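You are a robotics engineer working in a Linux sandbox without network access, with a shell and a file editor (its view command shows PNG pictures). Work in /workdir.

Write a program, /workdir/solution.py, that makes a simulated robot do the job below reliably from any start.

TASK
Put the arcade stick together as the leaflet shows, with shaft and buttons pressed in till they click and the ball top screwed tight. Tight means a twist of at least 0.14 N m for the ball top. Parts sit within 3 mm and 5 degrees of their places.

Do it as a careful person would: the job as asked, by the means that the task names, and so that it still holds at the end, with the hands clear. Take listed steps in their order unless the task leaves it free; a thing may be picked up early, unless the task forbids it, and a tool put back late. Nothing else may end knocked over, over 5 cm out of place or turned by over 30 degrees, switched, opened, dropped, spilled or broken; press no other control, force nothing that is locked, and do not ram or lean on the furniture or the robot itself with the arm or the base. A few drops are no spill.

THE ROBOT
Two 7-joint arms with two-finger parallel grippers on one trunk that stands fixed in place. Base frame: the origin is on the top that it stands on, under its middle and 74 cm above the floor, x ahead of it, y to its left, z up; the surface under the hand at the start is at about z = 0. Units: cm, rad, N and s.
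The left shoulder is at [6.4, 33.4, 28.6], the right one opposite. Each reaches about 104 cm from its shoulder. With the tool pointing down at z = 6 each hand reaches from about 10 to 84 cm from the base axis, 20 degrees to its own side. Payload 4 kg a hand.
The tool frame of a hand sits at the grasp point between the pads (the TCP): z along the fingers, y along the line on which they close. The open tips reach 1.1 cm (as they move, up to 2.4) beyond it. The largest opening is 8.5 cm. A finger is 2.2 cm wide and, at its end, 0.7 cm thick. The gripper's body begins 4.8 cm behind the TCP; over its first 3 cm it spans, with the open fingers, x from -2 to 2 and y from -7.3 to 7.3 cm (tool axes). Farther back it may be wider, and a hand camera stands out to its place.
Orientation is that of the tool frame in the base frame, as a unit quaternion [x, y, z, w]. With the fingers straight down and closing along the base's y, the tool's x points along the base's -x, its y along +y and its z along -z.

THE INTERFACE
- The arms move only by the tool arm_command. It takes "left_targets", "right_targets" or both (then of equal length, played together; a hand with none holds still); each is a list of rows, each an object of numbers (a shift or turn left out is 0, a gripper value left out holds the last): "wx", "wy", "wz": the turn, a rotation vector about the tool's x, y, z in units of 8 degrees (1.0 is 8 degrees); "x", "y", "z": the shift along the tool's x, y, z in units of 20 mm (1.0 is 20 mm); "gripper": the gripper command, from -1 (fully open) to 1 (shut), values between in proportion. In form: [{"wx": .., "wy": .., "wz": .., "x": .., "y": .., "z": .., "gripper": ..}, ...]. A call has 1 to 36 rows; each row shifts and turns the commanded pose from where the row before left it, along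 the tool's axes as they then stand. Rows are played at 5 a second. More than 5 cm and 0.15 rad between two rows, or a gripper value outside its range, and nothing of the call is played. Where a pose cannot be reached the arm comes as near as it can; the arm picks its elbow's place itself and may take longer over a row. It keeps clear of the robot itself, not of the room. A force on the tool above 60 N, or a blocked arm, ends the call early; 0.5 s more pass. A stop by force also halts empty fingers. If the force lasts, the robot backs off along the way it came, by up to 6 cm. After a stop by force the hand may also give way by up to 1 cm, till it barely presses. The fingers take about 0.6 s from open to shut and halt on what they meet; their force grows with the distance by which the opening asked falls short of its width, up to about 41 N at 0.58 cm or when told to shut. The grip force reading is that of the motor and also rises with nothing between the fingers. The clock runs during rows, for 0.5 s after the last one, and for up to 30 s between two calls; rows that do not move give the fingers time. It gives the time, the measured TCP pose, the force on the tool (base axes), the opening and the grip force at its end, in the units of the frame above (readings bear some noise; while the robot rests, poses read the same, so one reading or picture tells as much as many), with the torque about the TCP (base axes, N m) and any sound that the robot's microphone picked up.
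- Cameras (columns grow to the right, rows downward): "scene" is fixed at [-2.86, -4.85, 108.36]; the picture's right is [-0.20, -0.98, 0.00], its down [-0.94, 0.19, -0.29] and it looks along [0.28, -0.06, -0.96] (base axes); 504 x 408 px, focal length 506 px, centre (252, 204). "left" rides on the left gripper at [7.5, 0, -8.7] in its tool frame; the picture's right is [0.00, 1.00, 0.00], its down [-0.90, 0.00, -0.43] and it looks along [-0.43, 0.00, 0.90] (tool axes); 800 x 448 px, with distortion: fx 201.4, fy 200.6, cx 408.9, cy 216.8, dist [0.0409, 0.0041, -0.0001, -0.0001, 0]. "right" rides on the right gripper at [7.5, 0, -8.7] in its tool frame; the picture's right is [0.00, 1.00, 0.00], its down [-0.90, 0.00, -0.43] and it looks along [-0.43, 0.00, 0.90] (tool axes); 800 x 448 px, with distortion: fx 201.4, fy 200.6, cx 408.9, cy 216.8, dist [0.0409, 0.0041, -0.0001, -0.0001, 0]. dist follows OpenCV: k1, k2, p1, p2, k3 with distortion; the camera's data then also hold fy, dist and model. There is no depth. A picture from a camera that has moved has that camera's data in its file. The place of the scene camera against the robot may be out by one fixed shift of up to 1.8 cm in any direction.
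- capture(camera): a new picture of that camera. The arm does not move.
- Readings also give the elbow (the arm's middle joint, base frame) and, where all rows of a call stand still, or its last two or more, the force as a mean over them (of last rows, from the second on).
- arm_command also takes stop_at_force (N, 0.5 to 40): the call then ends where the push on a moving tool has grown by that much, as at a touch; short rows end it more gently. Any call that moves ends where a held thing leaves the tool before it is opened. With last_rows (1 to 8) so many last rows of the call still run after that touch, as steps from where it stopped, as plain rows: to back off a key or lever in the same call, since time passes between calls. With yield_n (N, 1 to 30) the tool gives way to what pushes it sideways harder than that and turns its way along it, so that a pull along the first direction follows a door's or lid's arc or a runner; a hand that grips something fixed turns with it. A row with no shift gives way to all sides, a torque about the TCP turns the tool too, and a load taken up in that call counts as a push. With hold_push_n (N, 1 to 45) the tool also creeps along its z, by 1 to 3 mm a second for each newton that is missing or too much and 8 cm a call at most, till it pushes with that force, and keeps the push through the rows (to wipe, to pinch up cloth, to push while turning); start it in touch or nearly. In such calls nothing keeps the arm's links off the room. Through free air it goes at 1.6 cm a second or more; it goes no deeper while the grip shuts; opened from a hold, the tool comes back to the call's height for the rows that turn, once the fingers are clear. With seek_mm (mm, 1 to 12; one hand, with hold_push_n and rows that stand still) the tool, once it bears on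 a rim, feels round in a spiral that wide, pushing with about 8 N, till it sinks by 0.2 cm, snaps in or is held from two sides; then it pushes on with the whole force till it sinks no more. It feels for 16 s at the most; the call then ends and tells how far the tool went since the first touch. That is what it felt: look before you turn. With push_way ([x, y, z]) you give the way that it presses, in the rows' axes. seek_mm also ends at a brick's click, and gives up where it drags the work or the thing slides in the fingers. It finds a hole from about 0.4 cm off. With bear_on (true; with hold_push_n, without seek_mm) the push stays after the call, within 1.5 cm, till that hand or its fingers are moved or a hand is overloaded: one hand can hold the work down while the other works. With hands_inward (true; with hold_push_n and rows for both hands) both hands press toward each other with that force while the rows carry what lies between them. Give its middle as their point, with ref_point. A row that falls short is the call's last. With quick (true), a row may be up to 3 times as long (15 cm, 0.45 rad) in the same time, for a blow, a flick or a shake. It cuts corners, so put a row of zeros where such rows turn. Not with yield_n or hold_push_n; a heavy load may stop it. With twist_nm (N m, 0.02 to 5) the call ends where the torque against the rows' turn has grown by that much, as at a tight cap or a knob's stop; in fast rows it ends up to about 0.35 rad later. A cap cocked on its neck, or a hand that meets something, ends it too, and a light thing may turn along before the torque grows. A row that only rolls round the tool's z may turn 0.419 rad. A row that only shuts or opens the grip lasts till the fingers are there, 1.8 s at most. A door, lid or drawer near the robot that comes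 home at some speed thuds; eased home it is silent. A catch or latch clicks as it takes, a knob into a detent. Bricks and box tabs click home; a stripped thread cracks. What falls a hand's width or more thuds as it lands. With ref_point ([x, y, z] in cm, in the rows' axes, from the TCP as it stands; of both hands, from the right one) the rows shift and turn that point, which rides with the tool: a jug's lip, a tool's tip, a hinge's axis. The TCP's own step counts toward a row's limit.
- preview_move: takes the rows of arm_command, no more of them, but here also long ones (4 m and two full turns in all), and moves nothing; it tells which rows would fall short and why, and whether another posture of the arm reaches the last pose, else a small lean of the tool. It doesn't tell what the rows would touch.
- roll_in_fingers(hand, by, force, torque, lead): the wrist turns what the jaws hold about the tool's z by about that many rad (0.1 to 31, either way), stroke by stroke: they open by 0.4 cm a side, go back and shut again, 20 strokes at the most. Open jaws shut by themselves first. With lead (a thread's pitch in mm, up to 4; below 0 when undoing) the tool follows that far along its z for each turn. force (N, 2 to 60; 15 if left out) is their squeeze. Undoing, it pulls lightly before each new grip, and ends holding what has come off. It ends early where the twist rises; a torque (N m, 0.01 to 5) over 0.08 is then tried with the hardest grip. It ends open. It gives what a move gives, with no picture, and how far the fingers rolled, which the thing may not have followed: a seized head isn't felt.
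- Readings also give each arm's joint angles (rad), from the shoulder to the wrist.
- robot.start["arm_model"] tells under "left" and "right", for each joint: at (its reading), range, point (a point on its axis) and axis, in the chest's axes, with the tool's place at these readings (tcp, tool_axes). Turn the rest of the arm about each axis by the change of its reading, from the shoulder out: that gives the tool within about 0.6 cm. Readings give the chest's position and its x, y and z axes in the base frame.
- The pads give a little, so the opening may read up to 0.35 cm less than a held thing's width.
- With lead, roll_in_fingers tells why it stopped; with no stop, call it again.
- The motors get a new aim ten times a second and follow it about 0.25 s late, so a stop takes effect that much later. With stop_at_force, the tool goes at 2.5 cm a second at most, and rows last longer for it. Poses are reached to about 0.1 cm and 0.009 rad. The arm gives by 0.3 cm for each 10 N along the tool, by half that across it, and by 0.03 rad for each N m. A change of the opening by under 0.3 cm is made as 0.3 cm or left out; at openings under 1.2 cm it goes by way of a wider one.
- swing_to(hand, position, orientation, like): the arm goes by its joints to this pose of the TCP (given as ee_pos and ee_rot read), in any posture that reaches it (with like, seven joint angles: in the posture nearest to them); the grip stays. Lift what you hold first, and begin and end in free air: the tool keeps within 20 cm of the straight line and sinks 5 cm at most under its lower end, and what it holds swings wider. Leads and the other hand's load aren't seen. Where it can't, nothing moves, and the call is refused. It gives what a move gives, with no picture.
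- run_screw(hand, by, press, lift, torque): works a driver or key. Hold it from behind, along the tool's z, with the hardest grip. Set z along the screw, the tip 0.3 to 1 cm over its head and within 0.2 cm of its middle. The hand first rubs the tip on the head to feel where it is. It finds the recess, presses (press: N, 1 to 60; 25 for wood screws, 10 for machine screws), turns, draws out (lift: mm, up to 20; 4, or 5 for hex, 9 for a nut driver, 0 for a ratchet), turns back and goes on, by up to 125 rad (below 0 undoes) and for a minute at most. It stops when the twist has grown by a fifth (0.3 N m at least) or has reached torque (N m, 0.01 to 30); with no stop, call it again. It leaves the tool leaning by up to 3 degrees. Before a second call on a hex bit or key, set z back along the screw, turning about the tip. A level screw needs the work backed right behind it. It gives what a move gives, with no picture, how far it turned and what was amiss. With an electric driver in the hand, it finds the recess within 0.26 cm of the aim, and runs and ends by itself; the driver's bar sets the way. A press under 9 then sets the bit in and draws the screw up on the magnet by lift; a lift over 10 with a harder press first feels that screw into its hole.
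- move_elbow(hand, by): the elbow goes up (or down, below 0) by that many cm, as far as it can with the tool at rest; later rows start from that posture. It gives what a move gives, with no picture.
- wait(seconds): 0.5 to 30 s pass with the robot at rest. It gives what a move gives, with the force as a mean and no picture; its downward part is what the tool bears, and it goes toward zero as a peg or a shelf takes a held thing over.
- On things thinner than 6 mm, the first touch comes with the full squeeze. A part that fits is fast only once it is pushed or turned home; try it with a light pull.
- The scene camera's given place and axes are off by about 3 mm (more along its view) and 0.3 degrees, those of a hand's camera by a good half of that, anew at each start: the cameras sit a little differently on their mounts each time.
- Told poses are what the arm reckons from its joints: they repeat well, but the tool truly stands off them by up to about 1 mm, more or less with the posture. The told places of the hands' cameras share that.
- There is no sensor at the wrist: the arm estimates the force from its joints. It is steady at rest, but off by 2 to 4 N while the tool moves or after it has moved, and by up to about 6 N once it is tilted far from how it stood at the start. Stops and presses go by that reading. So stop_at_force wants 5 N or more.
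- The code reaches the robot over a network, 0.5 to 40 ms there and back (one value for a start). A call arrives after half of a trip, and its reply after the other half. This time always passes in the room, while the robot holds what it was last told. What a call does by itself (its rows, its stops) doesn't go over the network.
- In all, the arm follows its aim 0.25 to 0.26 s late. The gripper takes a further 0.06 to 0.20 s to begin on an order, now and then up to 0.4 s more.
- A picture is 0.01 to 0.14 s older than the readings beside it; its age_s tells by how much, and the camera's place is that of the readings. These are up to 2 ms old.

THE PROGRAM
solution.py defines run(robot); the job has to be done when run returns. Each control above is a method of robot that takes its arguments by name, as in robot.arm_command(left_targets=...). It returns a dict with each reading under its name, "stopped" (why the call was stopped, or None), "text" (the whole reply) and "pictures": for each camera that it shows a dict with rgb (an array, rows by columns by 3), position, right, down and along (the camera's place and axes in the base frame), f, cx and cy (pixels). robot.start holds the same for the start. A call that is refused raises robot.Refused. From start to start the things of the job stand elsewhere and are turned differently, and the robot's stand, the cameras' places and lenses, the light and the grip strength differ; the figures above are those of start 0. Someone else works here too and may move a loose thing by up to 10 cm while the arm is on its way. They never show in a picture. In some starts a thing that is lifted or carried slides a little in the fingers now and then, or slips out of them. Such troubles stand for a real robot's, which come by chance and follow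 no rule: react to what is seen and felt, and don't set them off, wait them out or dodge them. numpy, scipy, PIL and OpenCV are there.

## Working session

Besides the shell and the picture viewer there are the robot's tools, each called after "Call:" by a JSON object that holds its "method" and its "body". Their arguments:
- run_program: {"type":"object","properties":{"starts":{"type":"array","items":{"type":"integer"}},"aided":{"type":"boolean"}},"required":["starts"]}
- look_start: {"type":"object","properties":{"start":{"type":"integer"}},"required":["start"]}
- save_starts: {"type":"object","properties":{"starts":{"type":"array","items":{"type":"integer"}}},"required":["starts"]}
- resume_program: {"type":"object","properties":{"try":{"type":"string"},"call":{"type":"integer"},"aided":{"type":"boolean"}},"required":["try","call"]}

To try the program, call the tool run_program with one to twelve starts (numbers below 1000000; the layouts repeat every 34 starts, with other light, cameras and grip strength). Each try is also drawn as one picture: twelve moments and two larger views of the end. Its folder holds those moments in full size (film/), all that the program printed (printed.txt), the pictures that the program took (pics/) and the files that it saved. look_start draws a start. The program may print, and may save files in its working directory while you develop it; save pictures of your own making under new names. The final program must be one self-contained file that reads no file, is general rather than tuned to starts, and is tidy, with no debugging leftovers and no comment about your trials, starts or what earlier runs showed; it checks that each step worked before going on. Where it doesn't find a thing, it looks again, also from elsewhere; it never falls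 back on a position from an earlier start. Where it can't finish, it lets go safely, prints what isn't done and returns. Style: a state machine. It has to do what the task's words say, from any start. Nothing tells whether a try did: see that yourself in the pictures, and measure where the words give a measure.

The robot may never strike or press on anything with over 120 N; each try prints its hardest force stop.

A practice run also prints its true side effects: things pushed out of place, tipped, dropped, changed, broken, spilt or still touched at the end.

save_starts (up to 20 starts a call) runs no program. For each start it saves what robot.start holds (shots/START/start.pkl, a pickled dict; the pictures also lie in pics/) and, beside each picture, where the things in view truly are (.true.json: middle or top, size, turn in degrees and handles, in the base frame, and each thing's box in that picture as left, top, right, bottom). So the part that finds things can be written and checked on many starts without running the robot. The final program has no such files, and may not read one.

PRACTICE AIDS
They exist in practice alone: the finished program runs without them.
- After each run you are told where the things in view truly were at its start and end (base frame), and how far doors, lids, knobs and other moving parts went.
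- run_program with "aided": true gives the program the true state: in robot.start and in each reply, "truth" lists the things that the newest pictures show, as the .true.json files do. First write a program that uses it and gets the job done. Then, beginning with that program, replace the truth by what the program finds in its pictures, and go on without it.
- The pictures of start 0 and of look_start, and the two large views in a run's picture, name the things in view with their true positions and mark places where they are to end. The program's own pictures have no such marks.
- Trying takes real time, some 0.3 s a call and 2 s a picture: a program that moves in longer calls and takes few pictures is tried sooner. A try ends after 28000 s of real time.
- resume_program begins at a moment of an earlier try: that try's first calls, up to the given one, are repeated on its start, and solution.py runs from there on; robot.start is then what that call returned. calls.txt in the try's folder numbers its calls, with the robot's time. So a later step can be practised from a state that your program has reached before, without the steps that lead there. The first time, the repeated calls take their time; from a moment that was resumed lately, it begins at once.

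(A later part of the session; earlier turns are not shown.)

Call:
{"method": "run_program", "body": {"starts": [2,3,4,7,13,17,23,12,14,15,16,18], "aided": true}}

```text
start 2: the program ran to its end; ended at 828 s after 503 calls; force stops 1, the hardest at 73 N; side effects: none; picture: runs/022_start2/film.png
truly, at the start (base frame, cm): shaft sleeve middle [44.5, 40.3, 1.9], turned 87.0 degrees; dust collar middle [35.6, 26.6, 1.6], turned 96.0 degrees; large arcade button middle [31.7, -21.9, 1.4], turned 174.0 degrees; large arcade button middle [12.3, 6.9, 1.4], turned -109.0 degrees; large arcade button middle [42.3, -19.0, 1.4], turned -51.0 degrees; large arcade button middle [13.8, -37.0, 1.4], turned -99.0 degrees; large arcade button middle [27.5, -42.2, 1.4], turned 57.0 degrees; large arcade button middle [42.0, -3.8, 1.4], turned 3.0 degrees; large arcade button middle [34.3, -42.4, 1.4], turned 159.0 degrees; large arcade button middle [25.2, -26.8, 1.4], turned -114.0 degrees; small arcade button middle [58.9, 29.5, 1.4], turned -42.0 degrees; small arcade button middle [4.4, 13.6, 1.4], turned -131.0 degrees; lever shaft middle [36.6, 34.8, 4.5], turned 99.0 degrees; ball top middle [10.7, 15.4, 1.7], turned -88.0 degrees; leaflet middle [56.9, 2.1, 13.3], turned -92.0 degrees; peg board middle [34.6, 28.9, 1.3], turned -81.0 degrees
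truly, at the end (base frame, cm): shaft sleeve middle [27.3, 10.6, 7.7], turned 29.0 degrees; dust collar middle [27.3, 10.6, 6.4], turned 66.0 degrees; large arcade button middle [27.7, 2.6, 5.2], turned -156.0 degrees; large arcade button middle [24.2, -9.7, 5.2], turned -141.0 degrees; large arcade button middle [23.5, 2.6, 5.2], turned -5.0 degrees; large arcade button middle [24.9, -1.5, 5.2], turned -41.0 degrees; large arcade button middle [29.1, -5.6, 5.2], turned 130.0 degrees; large arcade button middle [28.4, -9.7, 5.2], turned -26.0 degrees; large arcade button middle [24.9, -5.6, 5.2], turned -131.0 degrees; large arcade button middle [29.1, -1.5, 5.2], turned -109.0 degrees; small arcade button middle [35.3, -5.4, 5.2], turned -139.0 degrees; small arcade button middle [35.3, -9.4, 5.2], turned 153.0 degrees; lever shaft middle [27.3, 10.6, 7.1], turned -22.0 degrees; ball top middle [27.3, 10.6, 11.4], turned 122.0 degrees; peg board middle [34.6, 28.9, 1.3], turned -81.0 degrees
The arcade stick is put together.
fitted 14 sim 828 real 2860 0sur 0cho 0sur 0cho 0sur 0cho 0ins 0rec 0cho 0ins 0aim 0rec 0cho 0ins 0aim 0ali 0ins 0ali 0ins 0ali 0ins 0set 0cho 0ins 0aim 0ali 0ins 1cho 1ins 1cho 1ins 1cho 1ins 1cho 1sur 1cho 1ins 3rec 3cho 3ins 3aim 3aim 7set 9rec 9cho 9ins

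start 3: the program ran to its end; ended at 663 s after 369 calls; force stops 0; side effects: none; picture: runs/022_start3/film.png
truly, at the start (base frame, cm): shaft sleeve middle [46.9, 0.1, 1.9], turned 112.0 degrees; dust collar middle [55.3, 31.2, 0.6], turned -102.0 degrees; large arcade button middle [39.8, -20.2, 1.4], turned 125.0 degrees; large arcade button middle [36.5, -27.7, 1.4], turned -86.0 degrees; large arcade button middle [28.5, -25.5, 1.4], turned -85.0 degrees; large arcade button middle [15.4, -30.0, 1.4], turned 84.0 degrees; large arcade button middle [43.8, -39.1, 1.4], turned 138.0 degrees; large arcade button middle [26.6, -14.4, 1.4], turned 50.0 degrees; large arcade button middle [44.6, -26.4, 1.4], turned -175.0 degrees; large arcade button middle [45.5, -13.9, 1.4], turned 84.0 degrees; small arcade button middle [47.5, 39.0, 1.4], turned -21.0 degrees; small arcade button middle [11.2, 18.3, 1.4], turned 129.0 degrees; lever shaft middle [39.5, 42.7, 4.5], turned 70.0 degrees; ball top middle [38.4, 25.1, 1.7], turned 168.0 degrees; leaflet middle [60.8, 5.2, 13.3], turned -91.0 degrees; arcade stick case middle [33.5, 6.4, 2.9], turned -90.0 degrees
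truly, at the end (base frame, cm): shaft sleeve middle [32.3, 15.6, 7.7], turned 154.0 degrees; dust collar middle [32.2, 15.6, 6.4], turned -135.0 degrees; large arcade button middle [29.9, -0.6, 5.2], turned 154.0 degrees; large arcade button middle [34.1, 3.5, 5.2], turned -41.0 degrees; large arcade button middle [28.5, 7.6, 5.2], turned -72.0 degrees; large arcade button middle [29.9, 3.5, 5.2], turned 109.0 degrees; large arcade button middle [34.1, -0.6, 5.2], turned -163.0 degrees; large arcade button middle [33.4, -4.7, 5.2], turned 48.0 degrees; large arcade button middle [32.7, 7.6, 5.2], turned -132.0 degrees; large arcade button middle [29.2, -4.7, 5.2], turned 108.0 degrees; small arcade button middle [40.3, -0.4, 5.2], turned -65.0 degrees; small arcade button middle [40.3, -4.4, 5.2], turned 78.0 degrees; ball top middle [32.3, 15.6, 11.4], turned 73.0 degrees; peg board middle [34.8, 38.6, 1.3], turned -110.0 degrees
The arcade stick is put together.
fitted 14 sim 663 real 2671 0sur 7set

start 4: the program ran to its end; ended at 673 s after 400 calls; force stops 0; side effects: none; picture: runs/022_start4/film.png
truly, at the start (base frame, cm): shaft sleeve middle [20.0, 20.9, 1.9], turned -68.0 degrees; dust collar middle [46.5, 27.9, 0.6], turned 170.0 degrees; large arcade button middle [3.8, -21.0, 1.4], turned 179.0 degrees; large arcade button middle [44.6, -27.5, 1.4], turned 170.0 degrees; large arcade button middle [43.7, -10.1, 1.4], turned -23.0 degrees; large arcade button middle [33.1, -28.0, 1.4], turned -117.0 degrees; large arcade button middle [40.2, -36.4, 1.4], turned 84.0 degrees; large arcade button middle [35.5, -19.8, 1.4], turned -128.0 degrees; large arcade button middle [7.5, -14.4, 1.4], turned 55.0 degrees; large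 arcade button middle [16.6, -27.3, 1.4], turned -146.0 degrees; small arcade button middle [18.2, 41.4, 1.4], turned -120.0 degrees; small arcade button middle [14.8, 1.3, 1.4], turned -22.0 degrees; lever shaft middle [35.1, 39.5, 4.5], turned 95.0 degrees; ball top middle [4.7, 10.3, 1.7], turned -150.0 degrees; leaflet middle [57.4, 1.4, 13.3], turned -90.0 degrees; arcade stick case middle [28.5, 1.4, 2.9], turned -90.0 degrees
truly, at the end (base frame, cm): shaft sleeve middle [27.3, 10.6, 7.7], turned -93.0 degrees; dust collar middle [27.2, 10.7, 6.4], turned 124.0 degrees; large arcade button middle [24.9, -5.6, 5.2], turned 132.0 degrees; large arcade button middle [29.1, -1.5, 5.2], turned -146.0 degrees; large arcade button middle [23.5, 2.6, 5.2], turned 6.0 degrees; large arcade button middle [28.4, -9.7, 5.2], turned -86.0 degrees; large arcade button middle [29.1, -5.6, 5.2], turned 139.0 degrees; large arcade button middle [24.9, -1.5, 5.2], turned -101.0 degrees; large arcade button middle [27.7, 2.6, 5.2], turned 85.0 degrees; large arcade button middle [24.2, -9.7, 5.2], turned -129.0 degrees; small arcade button middle [35.3, -5.4, 5.2], turned 150.0 degrees; small arcade button middle [35.3, -9.4, 5.2], turned -8.0 degrees; lever shaft middle [27.3, 10.6, 7.1], turned -23.0 degrees; ball top middle [27.3, 10.6, 11.4], turned 77.0 degrees; peg board middle [32.6, 33.8, 1.3], turned -85.0 degrees
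The arcade stick is put together.
fitted 14 sim 673 real 2450 0sur 0ali 0ins 0ali 0ins 2cho 2ins 2aim 8set 9set

start 7: the program ran to its end; ended at 681 s after 556 calls; force stops 0; side effects: none; picture: runs/022_start7/film.png
truly, at the start (base frame, cm): shaft sleeve middle [2.5, 8.0, 2.9], turned -55.0 degrees; dust collar middle [-5.8, 18.5, 1.6], turned -99.0 degrees; large arcade button middle [12.7, -24.8, 1.4], turned -57.0 degrees; large arcade button middle [27.8, -39.1, 1.4], turned -138.0 degrees; large arcade button middle [50.3, -33.1, 1.4], turned -26.0 degrees; large arcade button middle [37.2, -26.6, 1.4], turned -105.0 degrees; large arcade button middle [47.1, -13.8, 1.4], turned 74.0 degrees; large arcade button middle [51.4, -22.9, 1.4], turned -40.0 degrees; large arcade button middle [38.7, -48.6, 1.4], turned 27.0 degrees; large arcade button middle [43.0, -18.7, 1.4], turned -55.0 degrees; small arcade button middle [10.9, -13.2, 1.4], turned -99.0 degrees; small arcade button middle [19.8, 19.7, 1.4], turned -171.0 degrees; lever shaft middle [0.9, 21.8, 4.5], turned 133.0 degrees; ball top middle [5.7, 14.5, 2.7], turned 53.0 degrees; leaflet middle [50.2, 6.1, 13.3], turned -45.0 degrees; arcade stick case middle [26.2, -7.1, 2.9], turned -45.0 degrees
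truly, at the end (base frame, cm): shaft sleeve middle [2.5, 8.0, 2.9], turned -55.0 degrees; dust collar middle [-5.8, 18.5, 1.6], turned -99.0 degrees; large arcade button middle [24.8, -6.8, 6.3], turned -125.0 degrees; large arcade button middle [57.7, -42.4, 1.4], turned -63.0 degrees; large arcade button middle [50.3, -33.0, 1.4], turned -25.0 degrees; large arcade button middle [37.2, -26.6, 1.4], turned -105.0 degrees; large arcade button middle [47.1, -13.8, 1.4], turned 74.0 degrees; large arcade button middle [51.4, -22.9, 1.4], turned -40.0 degrees; large arcade button middle [28.8, -8.7, 6.3], turned 86.0 degrees; large arcade button middle [59.9, -32.4, 1.6], turned -5.0 degrees; small arcade button middle [35.9, -7.1, 5.2], turned -63.0 degrees; small arcade button middle [38.7, -10.0, 5.2], turned 148.0 degrees; lever shaft middle [0.9, 21.8, 4.5], turned 133.0 degrees; ball top middle [5.7, 14.5, 2.7], turned 53.0 degrees; leaflet middle [50.2, 6.1, 13.3], turned -45.0 degrees
Stopping: too many tries to align
Not done: yellow large button, green large button, blue large button, green large button, blue large button, red large button, yellow large button, metal shaft, black sleeve, black dust collar, red ball top
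fitted 3 sim 680 real 2336 0sur 2cho 2ins 2aim 2set 2cho 2ins 2aim 2see 2sur 2cho 2ins 2aim 2gra 2car 2car 2ali 2car 2ali 2car 2ali 3ali 3ins 3ali 3ins 3ali 3ins 3set 3aim 3see 3sur 3cho 3ins 3aim 3gra 3car 3ali 3ins 3ali 3car 3ali 3ins 3ali 3ins 3ali 3ins 3set 3cho 3ins 3cho 3ins 3aim 3aim 3gra 3car 3set 3cho 3ins 3aim 3gra

start 13: the program ran to its end; ended at 937 s after 646 calls; force stops 0; side effects: none; picture: runs/022_start13/film.png
truly, at the start (base frame, cm): shaft sleeve middle [46.2, 3.5, 1.9], turned 18.0 degrees; dust collar middle [15.2, 17.8, 0.6], turned -173.0 degrees; large arcade button middle [10.4, -19.4, 1.4], turned -129.0 degrees; large arcade button middle [48.1, -24.7, 1.4], turned 90.0 degrees; large arcade button middle [40.4, -26.0, 1.4], turned -38.0 degrees; large arcade button middle [29.9, -25.7, 1.4], turned 104.0 degrees; large arcade button middle [48.0, -2.2, 1.4], turned -162.0 degrees; large arcade button middle [54.2, -30.5, 1.4], turned -144.0 degrees; large arcade button middle [38.2, -40.5, 1.4], turned -73.0 degrees; large arcade button middle [30.1, -35.4, 1.4], turned -14.0 degrees; small arcade button middle [16.6, 0.2, 1.4], turned -61.0 degrees; small arcade button middle [49.5, 29.3, 1.4], turned 136.0 degrees; lever shaft middle [38.0, 30.9, 4.5], turned 78.0 degrees; ball top middle [27.9, 38.7, 1.6], turned -148.0 degrees; arcade stick case middle [33.5, -3.6, 2.9], turned -90.0 degrees; leaflet middle [62.4, -3.5, 13.3], turned -90.0 degrees
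truly, at the end (base frame, cm): shaft sleeve middle [32.4, 5.6, 7.7], turned 2.0 degrees; dust collar middle [32.4, 5.6, 6.4], turned 154.0 degrees; large arcade button middle [32.8, -2.3, 5.2], turned -102.0 degrees; large arcade button middle [29.2, -14.6, 5.2], turned 124.0 degrees; large arcade button middle [34.2, -10.5, 5.2], turned -7.0 degrees; large arcade button middle [33.4, -14.6, 5.2], turned 118.0 degrees; large arcade button middle [28.6, -2.3, 5.2], turned 152.0 degrees; large arcade button middle [30.0, -6.4, 5.2], turned -101.0 degrees; large arcade button middle [30.0, -10.5, 5.2], turned -11.0 degrees; large arcade button middle [34.2, -6.4, 5.2], turned 41.0 degrees; small arcade button middle [40.4, -10.4, 5.2], turned -48.0 degrees; small arcade button middle [40.3, -14.4, 5.2], turned 104.0 degrees; ball top middle [10.1, 12.4, 1.7], turned 154.0 degrees; peg board middle [33.9, 26.2, 1.3], turned -102.0 degrees
Stopping: too many tries to carry
Not done: red ball top
fitted 13 sim 937 real 2991 0sur 2rec 2cho 2ins 13set 13set 13car 13car 13car 13ali 13car 13set 13car 13set 13rec 13car 13set 13rec 13car 13set 13rec 13car 13set 13car 13set 13rec 13rec 13car 13set 13car 13set 13car 13car 13car 13car 13set 13car 13set 13car 13set 13sur 13cho 13car 13set 13cho 13car 13set 13cho 13car 13set 13ch

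start 17: the program ran to its end; ended at 872 s after 511 calls; force stops 0; side effects: none; picture: runs/022_start17/film.png
truly, at the start (base frame, cm): shaft sleeve middle [38.9, -18.3, 1.9], turned 53.0 degrees; dust collar middle [15.4, 9.3, 1.4], turned -130.0 degrees; large arcade button middle [35.7, -34.6, 1.4], turned -110.0 degrees; large arcade button middle [30.7, -44.6, 1.4], turned -111.0 degrees; large arcade button middle [38.6, -58.6, 1.4], turned 177.0 degrees; large arcade button middle [-0.9, -42.5, 1.4], turned 71.0 degrees; large arcade button middle [23.7, -35.5, 1.4], turned 51.0 degrees; large arcade button middle [14.0, -37.7, 1.4], turned -179.0 degrees; large arcade button middle [6.7, -21.9, 1.4], turned -54.0 degrees; large arcade button middle [41.9, -51.3, 1.4], turned -30.0 degrees; small arcade button middle [32.2, 8.2, 1.4], turned 145.0 degrees; small arcade button middle [11.7, 23.5, 1.4], turned 54.0 degrees; lever shaft middle [23.7, 20.9, 4.5], turned 93.0 degrees; ball top middle [35.0, 14.9, 1.7], turned -171.0 degrees; leaflet middle [51.9, -19.8, 13.3], turned -91.0 degrees; arcade stick case middle [23.5, -13.6, 2.9], turned -90.0 degrees
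truly, at the end (base frame, cm): shaft sleeve middle [22.3, -4.4, 7.7], turned 36.0 degrees; dust collar middle [22.3, -4.4, 6.4], turned -106.0 degrees; large arcade button middle [19.9, -20.6, 5.2], turned -81.0 degrees; large arcade button middle [24.1, -16.5, 5.2], turned -36.0 degrees; large arcade button middle [18.5, -12.4, 5.2], turned -120.0 degrees; large arcade button middle [19.9, -16.5, 5.2], turned -80.0 degrees; large arcade button middle [24.1, -20.6, 5.2], turned 85.0 degrees; large arcade button middle [23.4, -24.7, 5.2], turned -133.0 degrees; large arcade button middle [22.7, -12.4, 5.2], turned -113.0 degrees; large arcade button middle [19.2, -24.7, 5.2], turned -15.0 degrees; small arcade button middle [30.3, -20.4, 5.2], turned 133.0 degrees; small arcade button middle [30.3, -24.4, 5.2], turned 41.0 degrees; ball top middle [22.3, -4.4, 11.4], turned 120.0 degrees; leaflet middle [51.9, -19.8, 13.3], turned -91.0 degrees
The arcade stick is put together.
fitted 14 sim 872 real 3004 0sur 1set 2set 5set 5see 5sur 5cho 5ins 5aim 5aim 5gra 5car 5set 5cho 5ins 5aim 5aim 5gra 5car 5set 5cho 5ins 5aim 5gra 5car 7sur 7cho 7set 7cho 12aim 12aim 12set 12aim

start 23: the program ran to its end; ended at 709 s after 395 calls; force stops 0; side effects: none; picture: runs/022_start23/film.png
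truly, at the start (base frame, cm): shaft sleeve middle [33.5, 36.0, 0.7], turned 3.0 degrees; dust collar middle [57.7, 28.3, 0.6], turned 32.0 degrees; large arcade button middle [7.8, -21.6, 1.4], turned 165.0 degrees; large arcade button middle [15.4, -15.9, 1.4], turned -123.0 degrees; large arcade button middle [39.5, -42.5, 1.4], turned -91.0 degrees; large arcade button middle [32.2, -23.5, 1.4], turned -56.0 degrees; large arcade button middle [39.0, -26.4, 1.4], turned -107.0 degrees; large arcade button middle [55.9, -31.1, 1.4], turned -131.0 degrees; large arcade button middle [19.0, -44.0, 1.4], turned -82.0 degrees; large arcade button middle [25.0, -22.7, 1.4], turned 32.0 degrees; small arcade button middle [29.1, 20.7, 1.4], turned -19.0 degrees; small arcade button middle [11.3, 5.2, 1.4], turned 102.0 degrees; lever shaft middle [41.5, 30.9, 4.5], turned 90.0 degrees; ball top middle [23.5, 20.5, 1.7], turned -63.0 degrees; leaflet middle [59.9, -4.1, 13.3], turned -93.0 degrees; peg board middle [38.5, 25.4, 1.3], turned -90.0 degrees
truly, at the end (base frame, cm): shaft sleeve middle [32.3, 5.7, 7.7], turned 126.0 degrees; dust collar middle [32.3, 5.8, 6.4], turned -17.0 degrees; large arcade button middle [32.7, -2.4, 5.2], turned 135.0 degrees; large arcade button middle [29.2, -14.7, 5.2], turned -111.0 degrees; large arcade button middle [34.1, -10.6, 5.2], turned -31.0 degrees; large arcade button middle [29.9, -6.5, 5.2], turned -26.0 degrees; large arcade button middle [28.5, -2.4, 5.2], turned -64.0 degrees; large arcade button middle [33.4, -14.7, 5.2], turned -101.0 degrees; large arcade button middle [29.9, -10.6, 5.2], turned 11.0 degrees; large arcade button middle [34.1, -6.5, 5.2], turned 49.0 degrees; small arcade button middle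 [40.3, -10.4, 5.2], turned -52.0 degrees; small arcade button middle [40.3, -14.4, 5.2], turned 49.0 degrees; lever shaft middle [32.3, 5.6, 7.1], turned -6.0 degrees; ball top middle [32.3, 5.6, 11.4], turned 113.0 degrees; peg board middle [38.5, 25.4, 1.3], turned -90.0 degrees
The arcade stick is put together.
fitted 14 sim 709 real 2662 0sur 2set 3cho 3ins 3aim 9rec 9cho 9ins 11aim 11set 11aim

start 12: the program ran to its end; ended at 638 s after 358 calls; force stops 0; side effects: none; picture: runs/022_start12/film.png
truly, at the start (base frame, cm): shaft sleeve middle [25.2, 17.1, 1.9], turned -133.0 degrees; dust collar middle [41.4, 20.0, 1.6], turned -58.0 degrees; large arcade button middle [36.7, -40.2, 1.4], turned -161.0 degrees; large arcade button middle [48.8, -50.6, 1.4], turned -52.0 degrees; large arcade button middle [47.1, -40.8, 1.4], turned -150.0 degrees; large arcade button middle [28.2, -39.4, 1.4], turned 116.0 degrees; large arcade button middle [29.5, -32.9, 1.4], turned -18.0 degrees; large arcade button middle [36.0, -55.7, 1.4], turned 109.0 degrees; large arcade button middle [16.2, -48.4, 1.4], turned -148.0 degrees; large arcade button middle [35.5, -29.6, 1.4], turned 107.0 degrees; small arcade button middle [47.2, 2.8, 1.4], turned -123.0 degrees; small arcade button middle [20.4, 18.7, 1.4], turned -170.0 degrees; lever shaft middle [51.4, 26.6, 4.5], turned 69.0 degrees; ball top middle [31.7, 19.8, 1.7], turned -126.0 degrees; leaflet middle [62.4, -14.5, 13.3], turned -91.0 degrees; arcade stick case middle [33.5, -8.6, 2.9], turned -90.0 degrees
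truly, at the end (base frame, cm): shaft sleeve middle [32.3, 0.6, 7.7], turned -146.0 degrees; dust collar middle [32.3, 0.6, 6.4], turned -59.0 degrees; large arcade button middle [32.7, -7.4, 5.2], turned -106.0 degrees; large arcade button middle [34.1, -11.5, 5.2], turned 12.0 degrees; large arcade button middle [28.5, -7.4, 5.2], turned -86.0 degrees; large arcade button middle [33.4, -19.7, 5.2], turned 161.0 degrees; large arcade button middle [34.1, -15.6, 5.2], turned 11.0 degrees; large arcade button middle [29.9, -11.5, 5.2], turned -168.0 degrees; large arcade button middle [29.9, -15.6, 5.2], turned -130.0 degrees; large arcade button middle [29.2, -19.7, 5.2], turned 137.0 degrees; small arcade button middle [40.3, -15.4, 5.2], turned -94.0 degrees; small arcade button middle [40.3, -19.4, 5.2], turned 116.0 degrees; lever shaft middle [32.3, 0.6, 7.1], turned -43.0 degrees; ball top middle [32.3, 0.6, 11.4], turned 29.0 degrees; peg board middle [46.6, 22.6, 1.3], turned -111.0 degrees; leaflet middle [62.4, -14.5, 13.3], turned -91.0 degrees
The arcade stick is put together.
fitted 14 sim 638 real 2425 0sur 13car 13ali 13ins 13thr

start 14: the program ran to its end; ended at 655 s after 379 calls; force stops 0; side effects: none; picture: runs/022_start14/film.png
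truly, at the start (base frame, cm): shaft sleeve middle [29.6, 12.4, 2.9], turned 159.0 degrees; dust collar middle [29.0, 23.6, 1.6], turned -13.0 degrees; large arcade button middle [33.0, -35.2, 1.4], turned 114.0 degrees; large arcade button middle [40.1, -46.8, 1.4], turned -45.0 degrees; large arcade button middle [25.7, -44.2, 1.4], turned -55.0 degrees; large arcade button middle [50.1, -46.6, 1.4], turned 143.0 degrees; large arcade button middle [44.8, -35.0, 1.4], turned 132.0 degrees; large arcade button middle [14.1, -25.5, 1.4], turned -17.0 degrees; large arcade button middle [22.1, -53.5, 1.4], turned 122.0 degrees; small arcade button middle [15.4, -2.9, 1.4], turned -38.0 degrees; small arcade button middle [23.9, 5.3, 1.4], turned 148.0 degrees; lever shaft middle [37.3, 22.0, 4.5], turned 90.0 degrees; ball top middle [49.0, 12.9, 1.7], turned 150.0 degrees; leaflet middle [60.6, -13.5, 13.3], turned -93.0 degrees; arcade stick case middle [33.5, -13.6, 2.9], turned -90.0 degrees; peg board middle [34.3, 16.5, 1.3], turned -90.0 degrees
truly, at the end (base frame, cm): shaft sleeve middle [32.3, -4.4, 7.7], turned 140.0 degrees; dust collar middle [32.2, -4.4, 6.4], turned -43.0 degrees; large arcade button middle [32.7, -12.4, 5.2], turned 161.0 degrees; large arcade button middle [34.1, -16.5, 5.2], turned 16.0 degrees; large arcade button middle [28.5, -12.4, 5.2], turned 18.0 degrees; large arcade button middle [33.4, -24.7, 5.2], turned 177.0 degrees; large arcade button middle [34.1, -20.6, 5.2], turned 165.0 degrees; large arcade button middle [29.9, -16.5, 5.2], turned -179.0 degrees; large arcade button middle [29.9, -20.6, 5.2], turned -48.0 degrees; large arcade button middle [29.2, -24.7, 5.2], turned 119.0 degrees; small arcade button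 middle [40.3, -20.4, 5.2], turned -43.0 degrees; small arcade button middle [40.3, -24.4, 5.2], turned 102.0 degrees; ball top middle [32.3, -4.4, 11.4], turned 62.0 degrees; leaflet middle [60.6, -13.5, 13.3], turned -93.0 degrees; peg board middle [34.3, 16.5, 1.3], turned -90.0 degrees; arcade stick case middle [33.5, -13.6, 2.9], turned -90.0 degrees
The arcade stick is put together.
fitted 14 sim 655 real 2594 0sur 0ali 0ins 7set 8set

start 15: the program ran to its end; ended at 646 s after 380 calls; force stops 0; side effects: none; picture: runs/022_start15/film.png
truly, at the start (base frame, cm): shaft sleeve middle [20.9, 14.7, 1.9], turned -125.0 degrees; dust collar middle [50.9, 35.0, 0.6], turned -81.0 degrees; large arcade button middle [38.1, -14.1, 1.4], turned 58.0 degrees; large arcade button middle [13.6, -1.1, 1.4], turned 172.0 degrees; large arcade button middle [43.4, -35.9, 1.4], turned 100.0 degrees; large arcade button middle [33.0, -37.6, 1.4], turned 109.0 degrees; large arcade button middle [58.6, -28.8, 1.4], turned -59.0 degrees; large arcade button middle [45.7, -14.9, 1.4], turned 155.0 degrees; large arcade button middle [53.3, -22.8, 1.4], turned 83.0 degrees; small arcade button middle [27.9, 33.0, 1.4], turned 144.0 degrees; small arcade button middle [47.3, 18.2, 1.4], turned 80.0 degrees; lever shaft middle [41.5, 40.9, 4.5], turned 90.0 degrees; ball top middle [16.8, 39.9, 1.7], turned 111.0 degrees; arcade stick case middle [33.5, 6.4, 2.9], turned -90.0 degrees; leaflet middle [62.4, 6.1, 13.3], turned -92.0 degrees; peg board middle [38.5, 35.4, 1.3], turned -90.0 degrees
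truly, at the end (base frame, cm): shaft sleeve middle [32.3, 15.6, 7.7], turned -139.0 degrees; dust collar middle [32.3, 15.6, 6.4], turned -111.0 degrees; large arcade button middle [32.7, 7.6, 5.2], turned 72.0 degrees; large arcade button middle [29.2, -4.7, 5.2], turned 139.0 degrees; large arcade button middle [34.1, -0.6, 5.2], turned 158.0 degrees; large arcade button middle [33.4, -4.7, 5.2], turned 169.0 degrees; large arcade button middle [28.5, 7.6, 5.2], turned 14.0 degrees; large arcade button middle [29.9, 3.5, 5.2], turned -177.0 degrees; large arcade button middle [29.9, -0.6, 5.2], turned 128.0 degrees; large arcade button middle [34.1, 3.5, 5.2], turned 108.0 degrees; small arcade button middle [40.3, -0.4, 5.2], turned 100.0 degrees; small arcade button middle [40.3, -4.4, 5.2], turned 57.0 degrees; ball top middle [32.3, 15.6, 11.4], turned -22.0 degrees; peg board middle [38.5, 35.4, 1.3], turned -90.0 degrees
The arcade stick is put together.
fitted 14 sim 646 real 2535 0sur 3set 13set

start 16: the program ran to its end; ended at 725 s after 395 calls; force stops 0; side effects: none; picture: runs/022_start16/film.png
truly, at the start (base frame, cm): shaft sleeve middle [29.3, 14.3, 1.9], turned 128.0 degrees; dust collar middle [49.4, 23.6, 0.6], turned 96.0 degrees; large arcade button middle [33.1, -36.7, 1.4], turned 69.0 degrees; large arcade button middle [25.6, -44.3, 1.4], turned 107.0 degrees; large arcade button middle [51.5, -39.8, 1.4], turned -91.0 degrees; large arcade button middle [7.0, -19.5, 1.4], turned 179.0 degrees; large arcade button middle [17.8, -22.1, 1.4], turned -1.0 degrees; large arcade button middle [15.2, -57.3, 1.4], turned -162.0 degrees; large arcade button middle [29.8, -55.6, 1.4], turned -93.0 degrees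; large arcade button middle [52.0, -54.7, 1.4], turned 42.0 degrees; small arcade button middle [38.5, 30.1, 1.4], turned 8.0 degrees; small arcade button middle [20.0, 8.7, 1.4], turned 165.0 degrees; lever shaft middle [40.8, 19.4, 4.5], turned 94.0 degrees; ball top middle [19.1, 15.4, 1.7], turned 100.0 degrees; leaflet middle [56.7, -5.7, 13.3], turned -89.0 degrees; arcade stick case middle [33.5, -13.6, 2.9], turned -90.0 degrees
truly, at the end (base frame, cm): shaft sleeve middle [32.3, -4.4, 7.7], turned 123.0 degrees; dust collar middle [32.4, -4.3, 6.4], turned 51.0 degrees; large arcade button middle [29.9, -20.6, 5.2], turned 101.0 degrees; large arcade button middle [34.1, -16.5, 5.2], turned 177.0 degrees; large arcade button middle [34.1, -20.6, 5.2], turned -62.0 degrees; large arcade button middle [29.9, -16.5, 5.2], turned -148.0 degrees; large arcade button middle [28.5, -12.4, 5.2], turned 12.0 degrees; large arcade button middle [33.4, -24.7, 5.2], turned -71.0 degrees; large arcade button middle [32.7, -12.4, 5.2], turned -16.0 degrees; large arcade button middle [29.2, -24.7, 5.2], turned 87.0 degrees; small arcade button middle [40.3, -20.4, 5.2], turned -46.0 degrees; small arcade button middle [40.3, -24.4, 5.2], turned 109.0 degrees; lever shaft middle [32.3, -4.4, 7.1], turned 12.0 degrees; ball top middle [32.3, -4.4, 11.4], turned -56.0 degrees; arcade stick case middle [33.5, -13.6, 2.9], turned -90.0 degrees; peg board middle [38.2, 13.7, 1.3], turned -86.0 degrees
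The arcade stick is put together.
fitted 14 sim 725 real 2677 0sur 0cho 0sur 0cho 0ins 0aim 4aim 4rec 4cho 4ins 4aim 6aim 6rec 6cho 6ins 6rec 6cho 6ins 6aim

start 18: the program ran to its end; ended at 691 s after 381 calls; force stops 0; side effects: none; picture: runs/022_start18/film.png
truly, at the start (base frame, cm): shaft sleeve middle [29.3, 6.4, 1.9], turned 114.0 degrees; dust collar middle [29.1, 28.8, 0.6], turned 71.0 degrees; large arcade button middle [32.8, -48.8, 1.4], turned -139.0 degrees; large arcade button middle [32.5, -36.2, 1.4], turned 67.0 degrees; large arcade button middle [47.2, -51.7, 1.4], turned -121.0 degrees; large arcade button middle [18.0, -20.0, 1.4], turned 128.0 degrees; large arcade button middle [23.0, -41.2, 1.4], turned 52.0 degrees; large arcade button middle [38.6, -34.6, 1.4], turned 164.0 degrees; large arcade button middle [16.0, -10.9, 1.4], turned 147.0 degrees; large arcade button middle [60.0, -41.1, 1.4], turned 122.0 degrees; small arcade button middle [19.4, 18.9, 1.4], turned -48.0 degrees; small arcade button middle [21.5, 8.2, 1.4], turned 113.0 degrees; lever shaft middle [44.9, 20.5, 4.5], turned 88.0 degrees; ball top middle [47.4, -15.6, 1.7], turned -98.0 degrees; leaflet middle [62.4, -13.6, 13.3], turned -90.0 degrees; peg board middle [41.7, 15.1, 1.3], turned -92.0 degrees
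truly, at the end (base frame, cm): shaft sleeve middle [32.3, -4.4, 7.7], turned 113.0 degrees; dust collar middle [32.2, -4.4, 6.4], turned 38.0 degrees; large arcade button middle [32.7, -12.4, 5.2], turned -63.0 degrees; large arcade button middle [34.1, -16.5, 5.2], turned 102.0 degrees; large arcade button middle [28.5, -12.4, 5.2], turned -63.0 degrees; large arcade button middle [29.9, -16.5, 5.2], turned 139.0 degrees; large arcade button middle [34.1, -20.6, 5.2], turned 117.0 degrees; large arcade button middle [33.4, -24.7, 5.2], turned 179.0 degrees; large arcade button middle [29.9, -20.6, 5.2], turned 149.0 degrees; large arcade button middle [29.2, -24.7, 5.2], turned -176.0 degrees; small arcade button middle [40.3, -20.4, 5.2], turned -108.0 degrees; small arcade button middle [40.3, -24.4, 5.2], turned 51.0 degrees; ball top middle [32.3, -4.4, 11.4], turned -105.0 degrees; leaflet middle [62.4, -13.6, 13.3], turned -90.0 degrees; peg board middle [41.7, 15.1, 1.3], turned -92.0 degrees; arcade stick case middle [33.5, -13.6, 2.9], turned -90.0 degrees
The arcade stick is put together.
fitted 14 sim 691 real 2533 0sur 2cho 2ins 2aim 8cho 8sur 8cho 8ins 8aim
```

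```bash
cd /workdir; cat dev/lg.sh; grep -n "^[A-Z]" runs/022_start7/log.txt | awk '{printf "%s:%s%s ", $1, $3, ""}' | sed 's/\([0-9]*\):\([A-Z]\{3\}\)[A-Z_]*:/\1:\2/g' | cut -c1-2500
```

```text
#!/bin/bash
# lg.sh RUN FROM TO : log between first lines matching FROM and TO
sed -n "/$2/,/$3/p" /workdir/runs/$1/log.txt | grep -v ' capture ' | sed -E 's/ q\[[^]]*\]//; s/\{.stop_at_force.: ([0-9]+)\}/sf\1/; s/the force on the tool changed.*//; s/arm_ //; s/ +/ /g' | cut -c1-${4:-200}
1:STA0 5:SUR0 27:CHO0 37:INS0 42:AIM0 47:GRA0 51:CAR0 53:ALI0 58:INS0 62:PRE0 69:CHO1 80:INS1 85:AIM1 90:GRA1 94:CAR1 96:ALI1 101:INS1 105:PRE1 113:CHO2 115:INS2 121:AIM2 126:CHO2 128:INS2 133:AIM2 138:GRA2 142:CAR2 143:SET2 148:CHO2 150:INS2 155:AIM2 160:GRA2 164:CAR2 166:SEE2 169:SUR2 192:CHO2 194:INS2 199:AIM2 204:GRA2 208:CAR2 210:ALI2 215:INS2 219:ALI2 224:CAR2 226:ALI2 231:CAR2 233:ALI2 238:CAR2 240:ALI2 245:INS2 249:PRE2 259:CHE2 268:CHO3 270:INS3 275:AIM3 280:GRA3 284:CAR3 286:ALI3 291:INS3 295:ALI3 300:INS3 306:ALI3 311:INS3 317:ALI3 322:INS3 328:SET3 333:CHO3 335:INS3 340:AIM3 345:AIM3 350:GRA3 354:CAR3 356:SEE3 359:SUR3 381:CHO3 383:INS3 388:AIM3 393:GRA3 397:CAR3 399:ALI3 404:INS3 408:ALI3 413:CAR3 415:ALI3 420:INS3 426:ALI3 431:INS3 437:ALI3 442:INS3 448:SET3 453:CHO3 455:INS3 460:CHO3 462:INS3 467:AIM3 472:AIM3 477:GRA3 481:CAR3 482:SET3 487:CHO3 489:INS3 494:AIM3 499:GRA3 503:CAR3 505:ALI3 510:INS3 514:ALI3 519:CAR3 521:ALI3 526:INS3 532:ALI3 537:INS3 543:ALI3 548:INS3 554:SET3 559:CHO3 561:INS3 566:CHO3 568:INS3 573:AIM3 578:AIM3 583:AIM3 588:AIM3 593:GRA3 597:CAR3 598:SET3 603:CHO3 605:INS3 610:AIM3 615:AIM3 620:GRA3 624:CAR3 625:SET3 630:CHO3 632:INS3 637:AIM3 642:GRA3 646:CAR3 648:ALI3 653:INS3 657:ALI3 662:CAR3 664:ALI3 669:INS3 675:ALI3 680:INS3 686:ALI3 691:INS3 697:SET3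 702:CHO3 704:INS3 709:CHO3 711:INS3 716:AIM3 721:AIM3 726:GRA3 730:CAR3 731:SET3 733:SEE3 736:SUR3 760:CHO3 762:INS3 767:AIM3 772:AIM3 777:GRA3 781:CAR3 782:SET3 787:CHO3 789:INS3 794:AIM3 799:GRA3 803:CAR3 804:SET3 809:CHO3 811:INS3 816:AIM3 821:GRA3 825:CAR3 827:ALI3 832:INS3 836:ALI3 841:CAR3 843:ALI3 848:INS3 854:ALI3 859:INS3 865:ALI3 870:INS3 876:SET3 881:CHO3 883:INS3 888:CHO3 890:INS3 895:AIM3 900:GRA3 904:CAR3 906:ALI3 908:GIV3 
```

```bash
cd /workdir; cat > dev/ll.sh <<'E'
#!/bin/bash
# ll.sh RUN FROMLINE TOLINE [width]
sed -n "$2,$3p" /workdir/runs/$1/log.txt | grep -v ' capture ' | sed -E 's/ q\[[^]]*\]//; s/\{.stop_at_force.: ([0-9]+)\}/sf\1/; s/the force on the tool changed.*//; s/arm_ //; s/ +/ /g; s/arcade //; s/ call [0-9]+//; s/ \([0-9.]+s\)$//; s/\[ /[/g' | cut -c1-${4:-190}
E
chmod +x dev/ll.sh; dev/ll.sh 022_start7 113 285
```

```text
CHOOSE step 2 t=109
 grip right cost 1.4 p[5.88 14.64 4.93] yp[0. 0.] open 5.6
INSPECT step 2 t=109
 82 112.6 r n12 p[5.85 14.62 14.95] y0.0/0.1/-0.1 F[0 0 -1] g5.64 
 83 113.9 move r n0 p[5.92 14.62 14.94] y-0.1/0.2/-0.1 F[0 -1 0] g5.64 {'by': 15} right hand out of reach, approached as far as the arm can: row 1
 identify: red ball top mid[5.76 14.4 2.7 ] ax[0. -0. 1.] s0.72~ ball top err[0.06 -0.1 -0. ] tilt 0
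 grip right cost 0.6 p[5.76 14.4 4.93] yp[0. 0.] open 5.6
AIM step 2 t=114
 86 116.1 r n6 p[5.76 14.33 7.25] y-0.1/0.2/-0.2 F[1 1 0] g5.64 
 identify: red ball top mid[5.75 14.39 2.7 ] ax[0. -0. 1.] s0.72~ ball top err[0.05 -0.11 -0. ] tilt 0
 grip right cost 0.6 p[5.76 14.4 4.93] yp[0. 0.] open 5.6
CHOOSE step 2 t=116
 grip right cost 15.2 p[12.23 -23.85 3.61] yp[-75. -35.] open 5.6
INSPECT step 2 t=116
 89 120.1 r n16 p[12.27 -23.91 13.62] y-74.8/-34.9/-0.0 F[2 -1 1] g5.64 
 identify: red large button mid[12.74 -25.01 1.4 ] ax[0. 0. 1.] s0.74~ large button err[0.04 -0.21 -0. ] tilt 0
 grip right cost 14.1 p[12.49 -24.05 3.61] yp[-75. -35.] open 5.6
AIM step 2 t=120
 92 121.8 r n5 p[12.53 -24.12 6.73] y-74.9/-35.1/-0.1 F[2 -2 2] g5.64 
 identify: red large button mid[12.75 -25.01 1.4 ] ax[0. 0. 1.] s0.68~ large button err[0.05 -0.21 -0. ] tilt 0
 grip right cost 14.1 p[12.49 -24.05 3.61] yp[-75. -35.] open 5.6
GRASP step 2 t=122
 94 123.0 r n1 p[12.53 -24.09 6.75] y-74.9/-34.9/-0.1 F[2 -3 2] g5.64 
 95 125.1 r n8 p[12.54 -24.05 3.6 ] y-74.8/-35.0/-0.1 F[2 -2 2] g5.64 sf8 
 96 126.2 r n1 p[12.53 -24.04 3.61] y-74.8/-35.0/-0.1 F[2 -2 3] g3.31 
CARRY step 2 t=126
SET_DOWN step 2 t=126
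 98 130.7 r n19 p[43.38 -37.01 5.06] y-149.9/-35.3/0.0 F[0 -1 0] g3.31 
 99 132.6 r n7 p[43.39 -37.04 3.62] y-150.0/-35.2/-0.0 F[0 0 4] g3.31 sf6 
 100 133.5 r n1 p[43.36 -37.02 3.5 ] y-150.0/-35.3/-0.1 F[1 0 2] g4.27 
 101 134.4 r n2 p[43.36 -37.06 5.5 ] y-150.0/-35.2/0.1 F[1 -2 1] g4.27 
CHOOSE step 2 t=134
 grip right cost 1.3 p[42.53 -37.54 3.94] yp[-165. 0.] open 5.6
INSPECT step 2 t=134
 103 137.8 r n11 p[42.53 -37.59 14. ] y-165.2/0.1/-0.2 F[0 0 -1] g5.57 
 identify: red large button mid[42.61 -37.58 1.4 ] ax[0. 0. 1.] s0.72~ large button err[-0.09 -0.18 -0. ] tilt 0
 grip right cost 0.6 p[42.61 -37.58 3.93] yp[-165. 0.] open 5.6
AIM step 2 t=138
 106 139.8 r n5 p[42.62 -37.59 6.47] y-165.1/0.0/-0.2 F[0 0 2] g5.57 
 identify: red large button mid[42.64 -37.58 1.4 ] ax[0. 0. 1.] s0.73~ large button err[-0.06 -0.18 -0. ] tilt 0
 grip right cost 0.6 p[42.64 -37.58 3.93] yp[-165. 0.] open 5.6
GRASP step 2 t=140
 108 141.0 r n1 p[42.62 -37.59 6.48] y-165.1/0.0/-0.2 F[0 0 2] g5.57 
 109 142.9 r n7 p[42.64 -37.59 3.89] y-165.1/0.0/-0.2 F[-2 -1 3] g5.57 sf8 
 110 144.5 r n1 p[42.66 -37.59 3.91] y-165.1/0.0/-0.2 F[-1 -1 3] g3.29 
CARRY step 2 t=144
 112 147.8 r n14 p[24.91 -7.01 12.15] y-105.0/-0.2/-0.1 F[0 -1 1] g0.00 stopped in row 14 (right hand): the held thing left the tool; the commanded pose is now the measured one
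SEEK step 2 t=148
 113 149.8 wait r n0 p[24.92 -7. 12.15] y-105.1/-0.2/-0.1 F[0 -1 1] g0.00 {'seconds': 1.5} 
 114 152.1 r n9 p[24.97 -6.94 16.06] y-105.1/-0.1/-0.1 F[0 0 1] g0.00 sf30 
SURVEY step 2 t=152
 116 155.2 r n13 p[47.04 -41.98 34.07] y-90.2/-0.2/0.0 F[-1 0 2] g0.00 
 117 157.8 l n10 p[49.96 46.03 33.98] y139.8/0.0/0.1 F[0 0 1] g8.52 
 117 157.8 r n10 p[46. -51.99 34.13] y-150.3/-0.3/0.1 F[2 -1 0] g8.52 
 120 160.7 l n11 p[45.94 5.96 33.92] y100.1/-0.3/-0.4 F[0 0 0] g8.52 
 120 160.7 r n11 p[24.02 -50.01 34.01] y-150.2/-0.4/0.0 F[2 0 0] g8.52 
 123 163.5 l n10 p[21.89 12. 33.96] y129.8/0.1/-0.3 F[1 -1 0] g8.52 
 123 163.5 r n10 p[22.03 -15.95 33.9 ] y-130.2/-0.3/0.0 F[0 -3 0] g8.52 
 126 166.3 l n10 p[23.89 45.98 34.04] y150.0/0.1/-0.3 F[1 -1 0] g8.52 
 126 166.3 r n10 p[46.06 -15.95 33.88] y-100.0/-0.1/-0.1 F[1 -1 1] g8.52 
 129 169.0 l n10 p[46.91 41.97 33.98] y90.1/-0.2/-0.0 F[0 1 0] g8.52 
 129 169.0 r n10 p[47.03 -41.99 33.99] y-90.2/0.0/0.2 F[1 -1 1] g8.52 
 130 175.4 swin l n0 p[46.99 42.01 34. ] y89.9/0.1/-0.1 F[0 0 0] g8.52 
 fit_case: [26.23 -7.14] 315.09 true [26.2, -7.1] -45.0 met 0.89
 parts: green large button [47. -14.] 2.4; yellow large button [28. -39.] 2.3; red large button [39. -49.] 2.3; blue large button [51. -23.] 1.7; yellow large button [43. -19.] 1.7; blue lar
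CHOOSE step 2 t=175
 grip right cost 0.8 p[38.7 -48.77 3.93] yp[-105. 0.] open 5.6
INSPECT step 2 t=175
 132 180.1 r n8 p[38.64 -48.81 13.93] y-105.0/-0.2/-0.3 F[1 0 2] g5.64 
 identify: red ball top mid[38.71 -48.84 1.7 ] ax[0. -0. 1.] s0.68~ large button err[0.01 -0.24 0.3 ] tilt 0
 grip right cost 0.6 p[38.71 -48.84 3.93] yp[-105. 0.] open 5.6
AIM step 2 t=180
 135 182.1 r n5 p[38.6 -48.9 6.42] y-105.0/-0.1/-0.4 F[2 0 2] g5.64 
 identify: red large button mid[38.73 -48.8 1.4 ] ax[0. 0. 1.] s0.69~ large button err[0.03 -0.2 -0. ] tilt 0
 grip right cost 0.6 p[38.73 -48.8 3.93] yp[-105. 0.] open 5.6
GRASP step 2 t=182
 137 183.2 r n1 p[38.73 -48.87 6.49] y-105.0/-0.2/-0.3 F[1 1 2] g5.64 
 138 185.1 r n7 p[38.7 -48.82 3.93] y-105.0/-0.2/-0.3 F[0 -1 3] g5.64 sf8 
 139 186.7 r n1 p[38.71 -48.82 3.95] y-105.0/-0.2/-0.5 F[0 0 2] g3.36 
CARRY step 2 t=187
 141 190.5 r n16 p[24.79 -6.89 12.24] y-29.8/-0.2/-0.2 F[2 -2 5] g3.36 
ALIGN step 2 t=190
 find_load: foot [0.04 0. 3.95]->[0.09 0.1 3.96] slant -0.2->-0.8 s0.44 ~ large button err[-0.32 0.32 -0.33] tilt 46
 fit_case: [26.27 -7.25] 314.93 true [26.2, -7.1] -45.0 met 0.90
 aim [24.88 -7.08 9.17]
INSERT step 2 t=190
 143 191.5 r n2 p[24.79 -6.94 12.23] y-29.8/-0.1/0.0 F[2 0 5] g3.36 
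 144 192.6 r n6 p[24.71 -7.01 12.25] y-29.7/-0.1/0.1 F[0 0 2] g3.36 sf7 stopped in row 3 (right hand): 
 145 193.6 r n2 p[24.86 -7.1 13.85] y-29.8/-0.1/0.1 F[1 -1 0] g3.36 
ALIGN step 2 t=194
 find_load: foot [0.12 0.1 6.45]->[0.85 0.16 6.44] slant -0.8->-6.6 s0.41 ~ large button err[-0.55 0.39 2.3 ] tilt 41
 fit_case: [26.3 -7.29] 314.95 true [26.2, -7.1] -45.0 met 0.88
 aim [24.89 -7.19 11.69]
CARRY step 2 t=194
 148 195.2 r n5 p[24.94 -7.16 14.64] y-29.8/-6.7/-0.2 F[1 -1 2] g3.36 
ALIGN step 2 t=195
 find_load: foot [0.85 0.16 6.44]->[1.94 0.18 6.37] slant -6.6->-12.7 s0.39 ~ large button err[-0.78 0.49 2.98] tilt 41
 fit_case: [26.26 -7.27] 314.91 true [26.2, -7.1] -45.0 met 0.87
 aim [25.18 -7.38 11.84]
CARRY step 2 t=195
 151 196.7 r n4 p[25.21 -7.44 14.83] y-29.9/-12.8/-0.3 F[-1 0 1] g3.36 
ALIGN step 2 t=197
 find_load: foot [1.94 0.18 6.37]->[3.21 0.27 6.29] slant -12.7->-19.0 s0.50 ~ large button err[-0.94 0.56 2.88] tilt 41
 fit_case: [26.28 -7.24] 314.99 true [26.2, -7.1] -45.0 met 0.84
 aim [25.58 -7.69 12.19]
CARRY step 2 t=197
 154 198.2 r n4 p[25.66 -7.69 15.13] y-30.0/-18.9/-0.4 F[1 -1 0] g3.36 
ALIGN step 2 t=198
 find_load: foot [3.21 0.27 6.29]->[3.47 0.24 6.25] slant -19.0->-21.2 s0.30 ~ large button err[-0.17 0.08 2.99] tilt 41
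 fit_case: [26.27 -7.25] 314.93 true [26.2, -7.1] -45.0 met 0.82
 aim [25.58 -7.65 12.28]
INSERT step 2 t=198
 156 199.2 r n2 p[25.66 -7.68 15.13] y-30.1/-21.2/-0.2 F[1 -2 0] g3.36 
 157 200.7 r n5 p[25.61 -7.71 13.21] y-30.1/-21.2/-0.2 F[2 0 1] g3.36 sf7 
 158 202.4 r n6 p[25.64 -7.69 12.25] y-30.1/-21.2/-0.2 F[0 -3 1] g3.36 sf7 
PRESS step 2 t=202
 159 203.4 r n1 p[25.64 -7.68 12.25] y-30.1/-21.2/-0.2 F[-1 -3 1] g4.27 
 160 204.3 r n2 p[25.59 -7.71 14.21] y-30.2/-21.1/-0.0 F[1 -1 2] g4.27 
 161 205.9 r n3 p[24.99 -7.1 10.78] y-30.2/-21.2/-0.1 F[1 -2 3] g0.00 
 162 207.1 r n4 p[25.09 -7.07 10.64] y-30.2/-21.3/-0.2 F[2 0 4] g0.00 sf8 stopped in row 3 (right hand): 
 163 208.4 r n4 p[25.14 -7.07 10.58] y-30.3/-21.6/0.0 F[2 -2 26] g0.00 {'hold_push_n': 25} 
 164 209.8 r n4 p[25.16 -7.05 10.57] y-30.3/-21.7/0.0 F[2 -4 34] g0.00 {'hold_push_n': 35} 
 165 211.1 r n4 p[25.17 -7.04 10.55] y-30.5/-21.8/0.1 F[3 -5 44] g0.00 {'hold_push_n': 45} 
 166 212.6 r n6 p[25.14 -7.06 10.61] y-30.1/-21.8/-0.1 F[0 -1 8] g0.00 sf8 stopped in row 5 (right hand): 
 167 213.5 r n2 p[25.05 -7.17 10.64] y-29.6/-20.8/-0.1 F[1 0 3] g0.00 
CHECK step 2 t=214
 168 214.9 r n2 p[24.96 -7.12 10.01] y-29.7/-20.4/-0.2 F[0 -1 2] g7.08 
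 fit_case: [26.26 -7.24] 314.87 true [26.2, -7.1] -45.0 met 0.91
 refine: seated s0.22 dz 0.14 ~ large button err[0.16 -0.13 -0.96] tilt 37
 171 217.0 r n7 p[24.82 -6.89 11.52] y-47.3/-0.1/-0.2 F[1 -1 1] g7.08 
 fit_case: [26.29 -7.26] 314.94 true [26.2, -7.1] -45.0 met 0.91
 refine: seated s0.43 dz 0.21 ~ large button err[0.16 -0.18 -0.89] tilt 37
CHOOSE step 3 t=217
 grip right cost 3.3 p[28.2 -39.13 3.87] yp[-165. -15.] open 5.6
INSPECT step 3 t=217
 174 221.6 r n19 p[28.26 -39.12 13.9 ] y-164.7/-14.9/-0.0 F[2 -2 2] g5.69 
 identify: yellow large button mid[27.75 -39.29 1.4 ] ax[0. -0. 1.] s0.80~ large button err[-0.05 -0.19 -0. ] tilt 0
 grip right cost 2.2 p[28.18 -39.17 3.87] yp[-165. -15.] open 5.6
AIM step 3 t=222
 177 223.4 r n5 p[28.19 -39.18 6.7 ] y-164.6/-15.1/0.0 F[2 -1 0] g5.69 
 identify: yellow large button mid[27.76 -39.3 1.4 ] ax[-0. -0. 1.] s0.80~ large button err[-0.04 -0.2 0. ] tilt 0
 grip right cost 2.2 p[28.2 -39.19 3.87] yp[-165. -15.] open 5.6
GRASP step 3 t=223
 179 224.4 r n1 p[28.2 -39.18 6.74] y-164.6/-15.0/0.1 F[2 -1 1] g5.69 
 180 226.3 r n7 p[28.17 -39.21 3.92] y-164.6/-15.1/0.0 F[0 -1 1] g5.69 sf8 
 181 227.9 r n1 p[28.18 -39.21 3.94] y-165.0/-15.0/0.0 F[2 -1 2] g3.31 
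CARRY step 3 t=228
 183 231.1 r n13 p[28.93 -8.52 12.16] y-135.1/-15.1/0.2 F[1 -2 4] g3.31 
```

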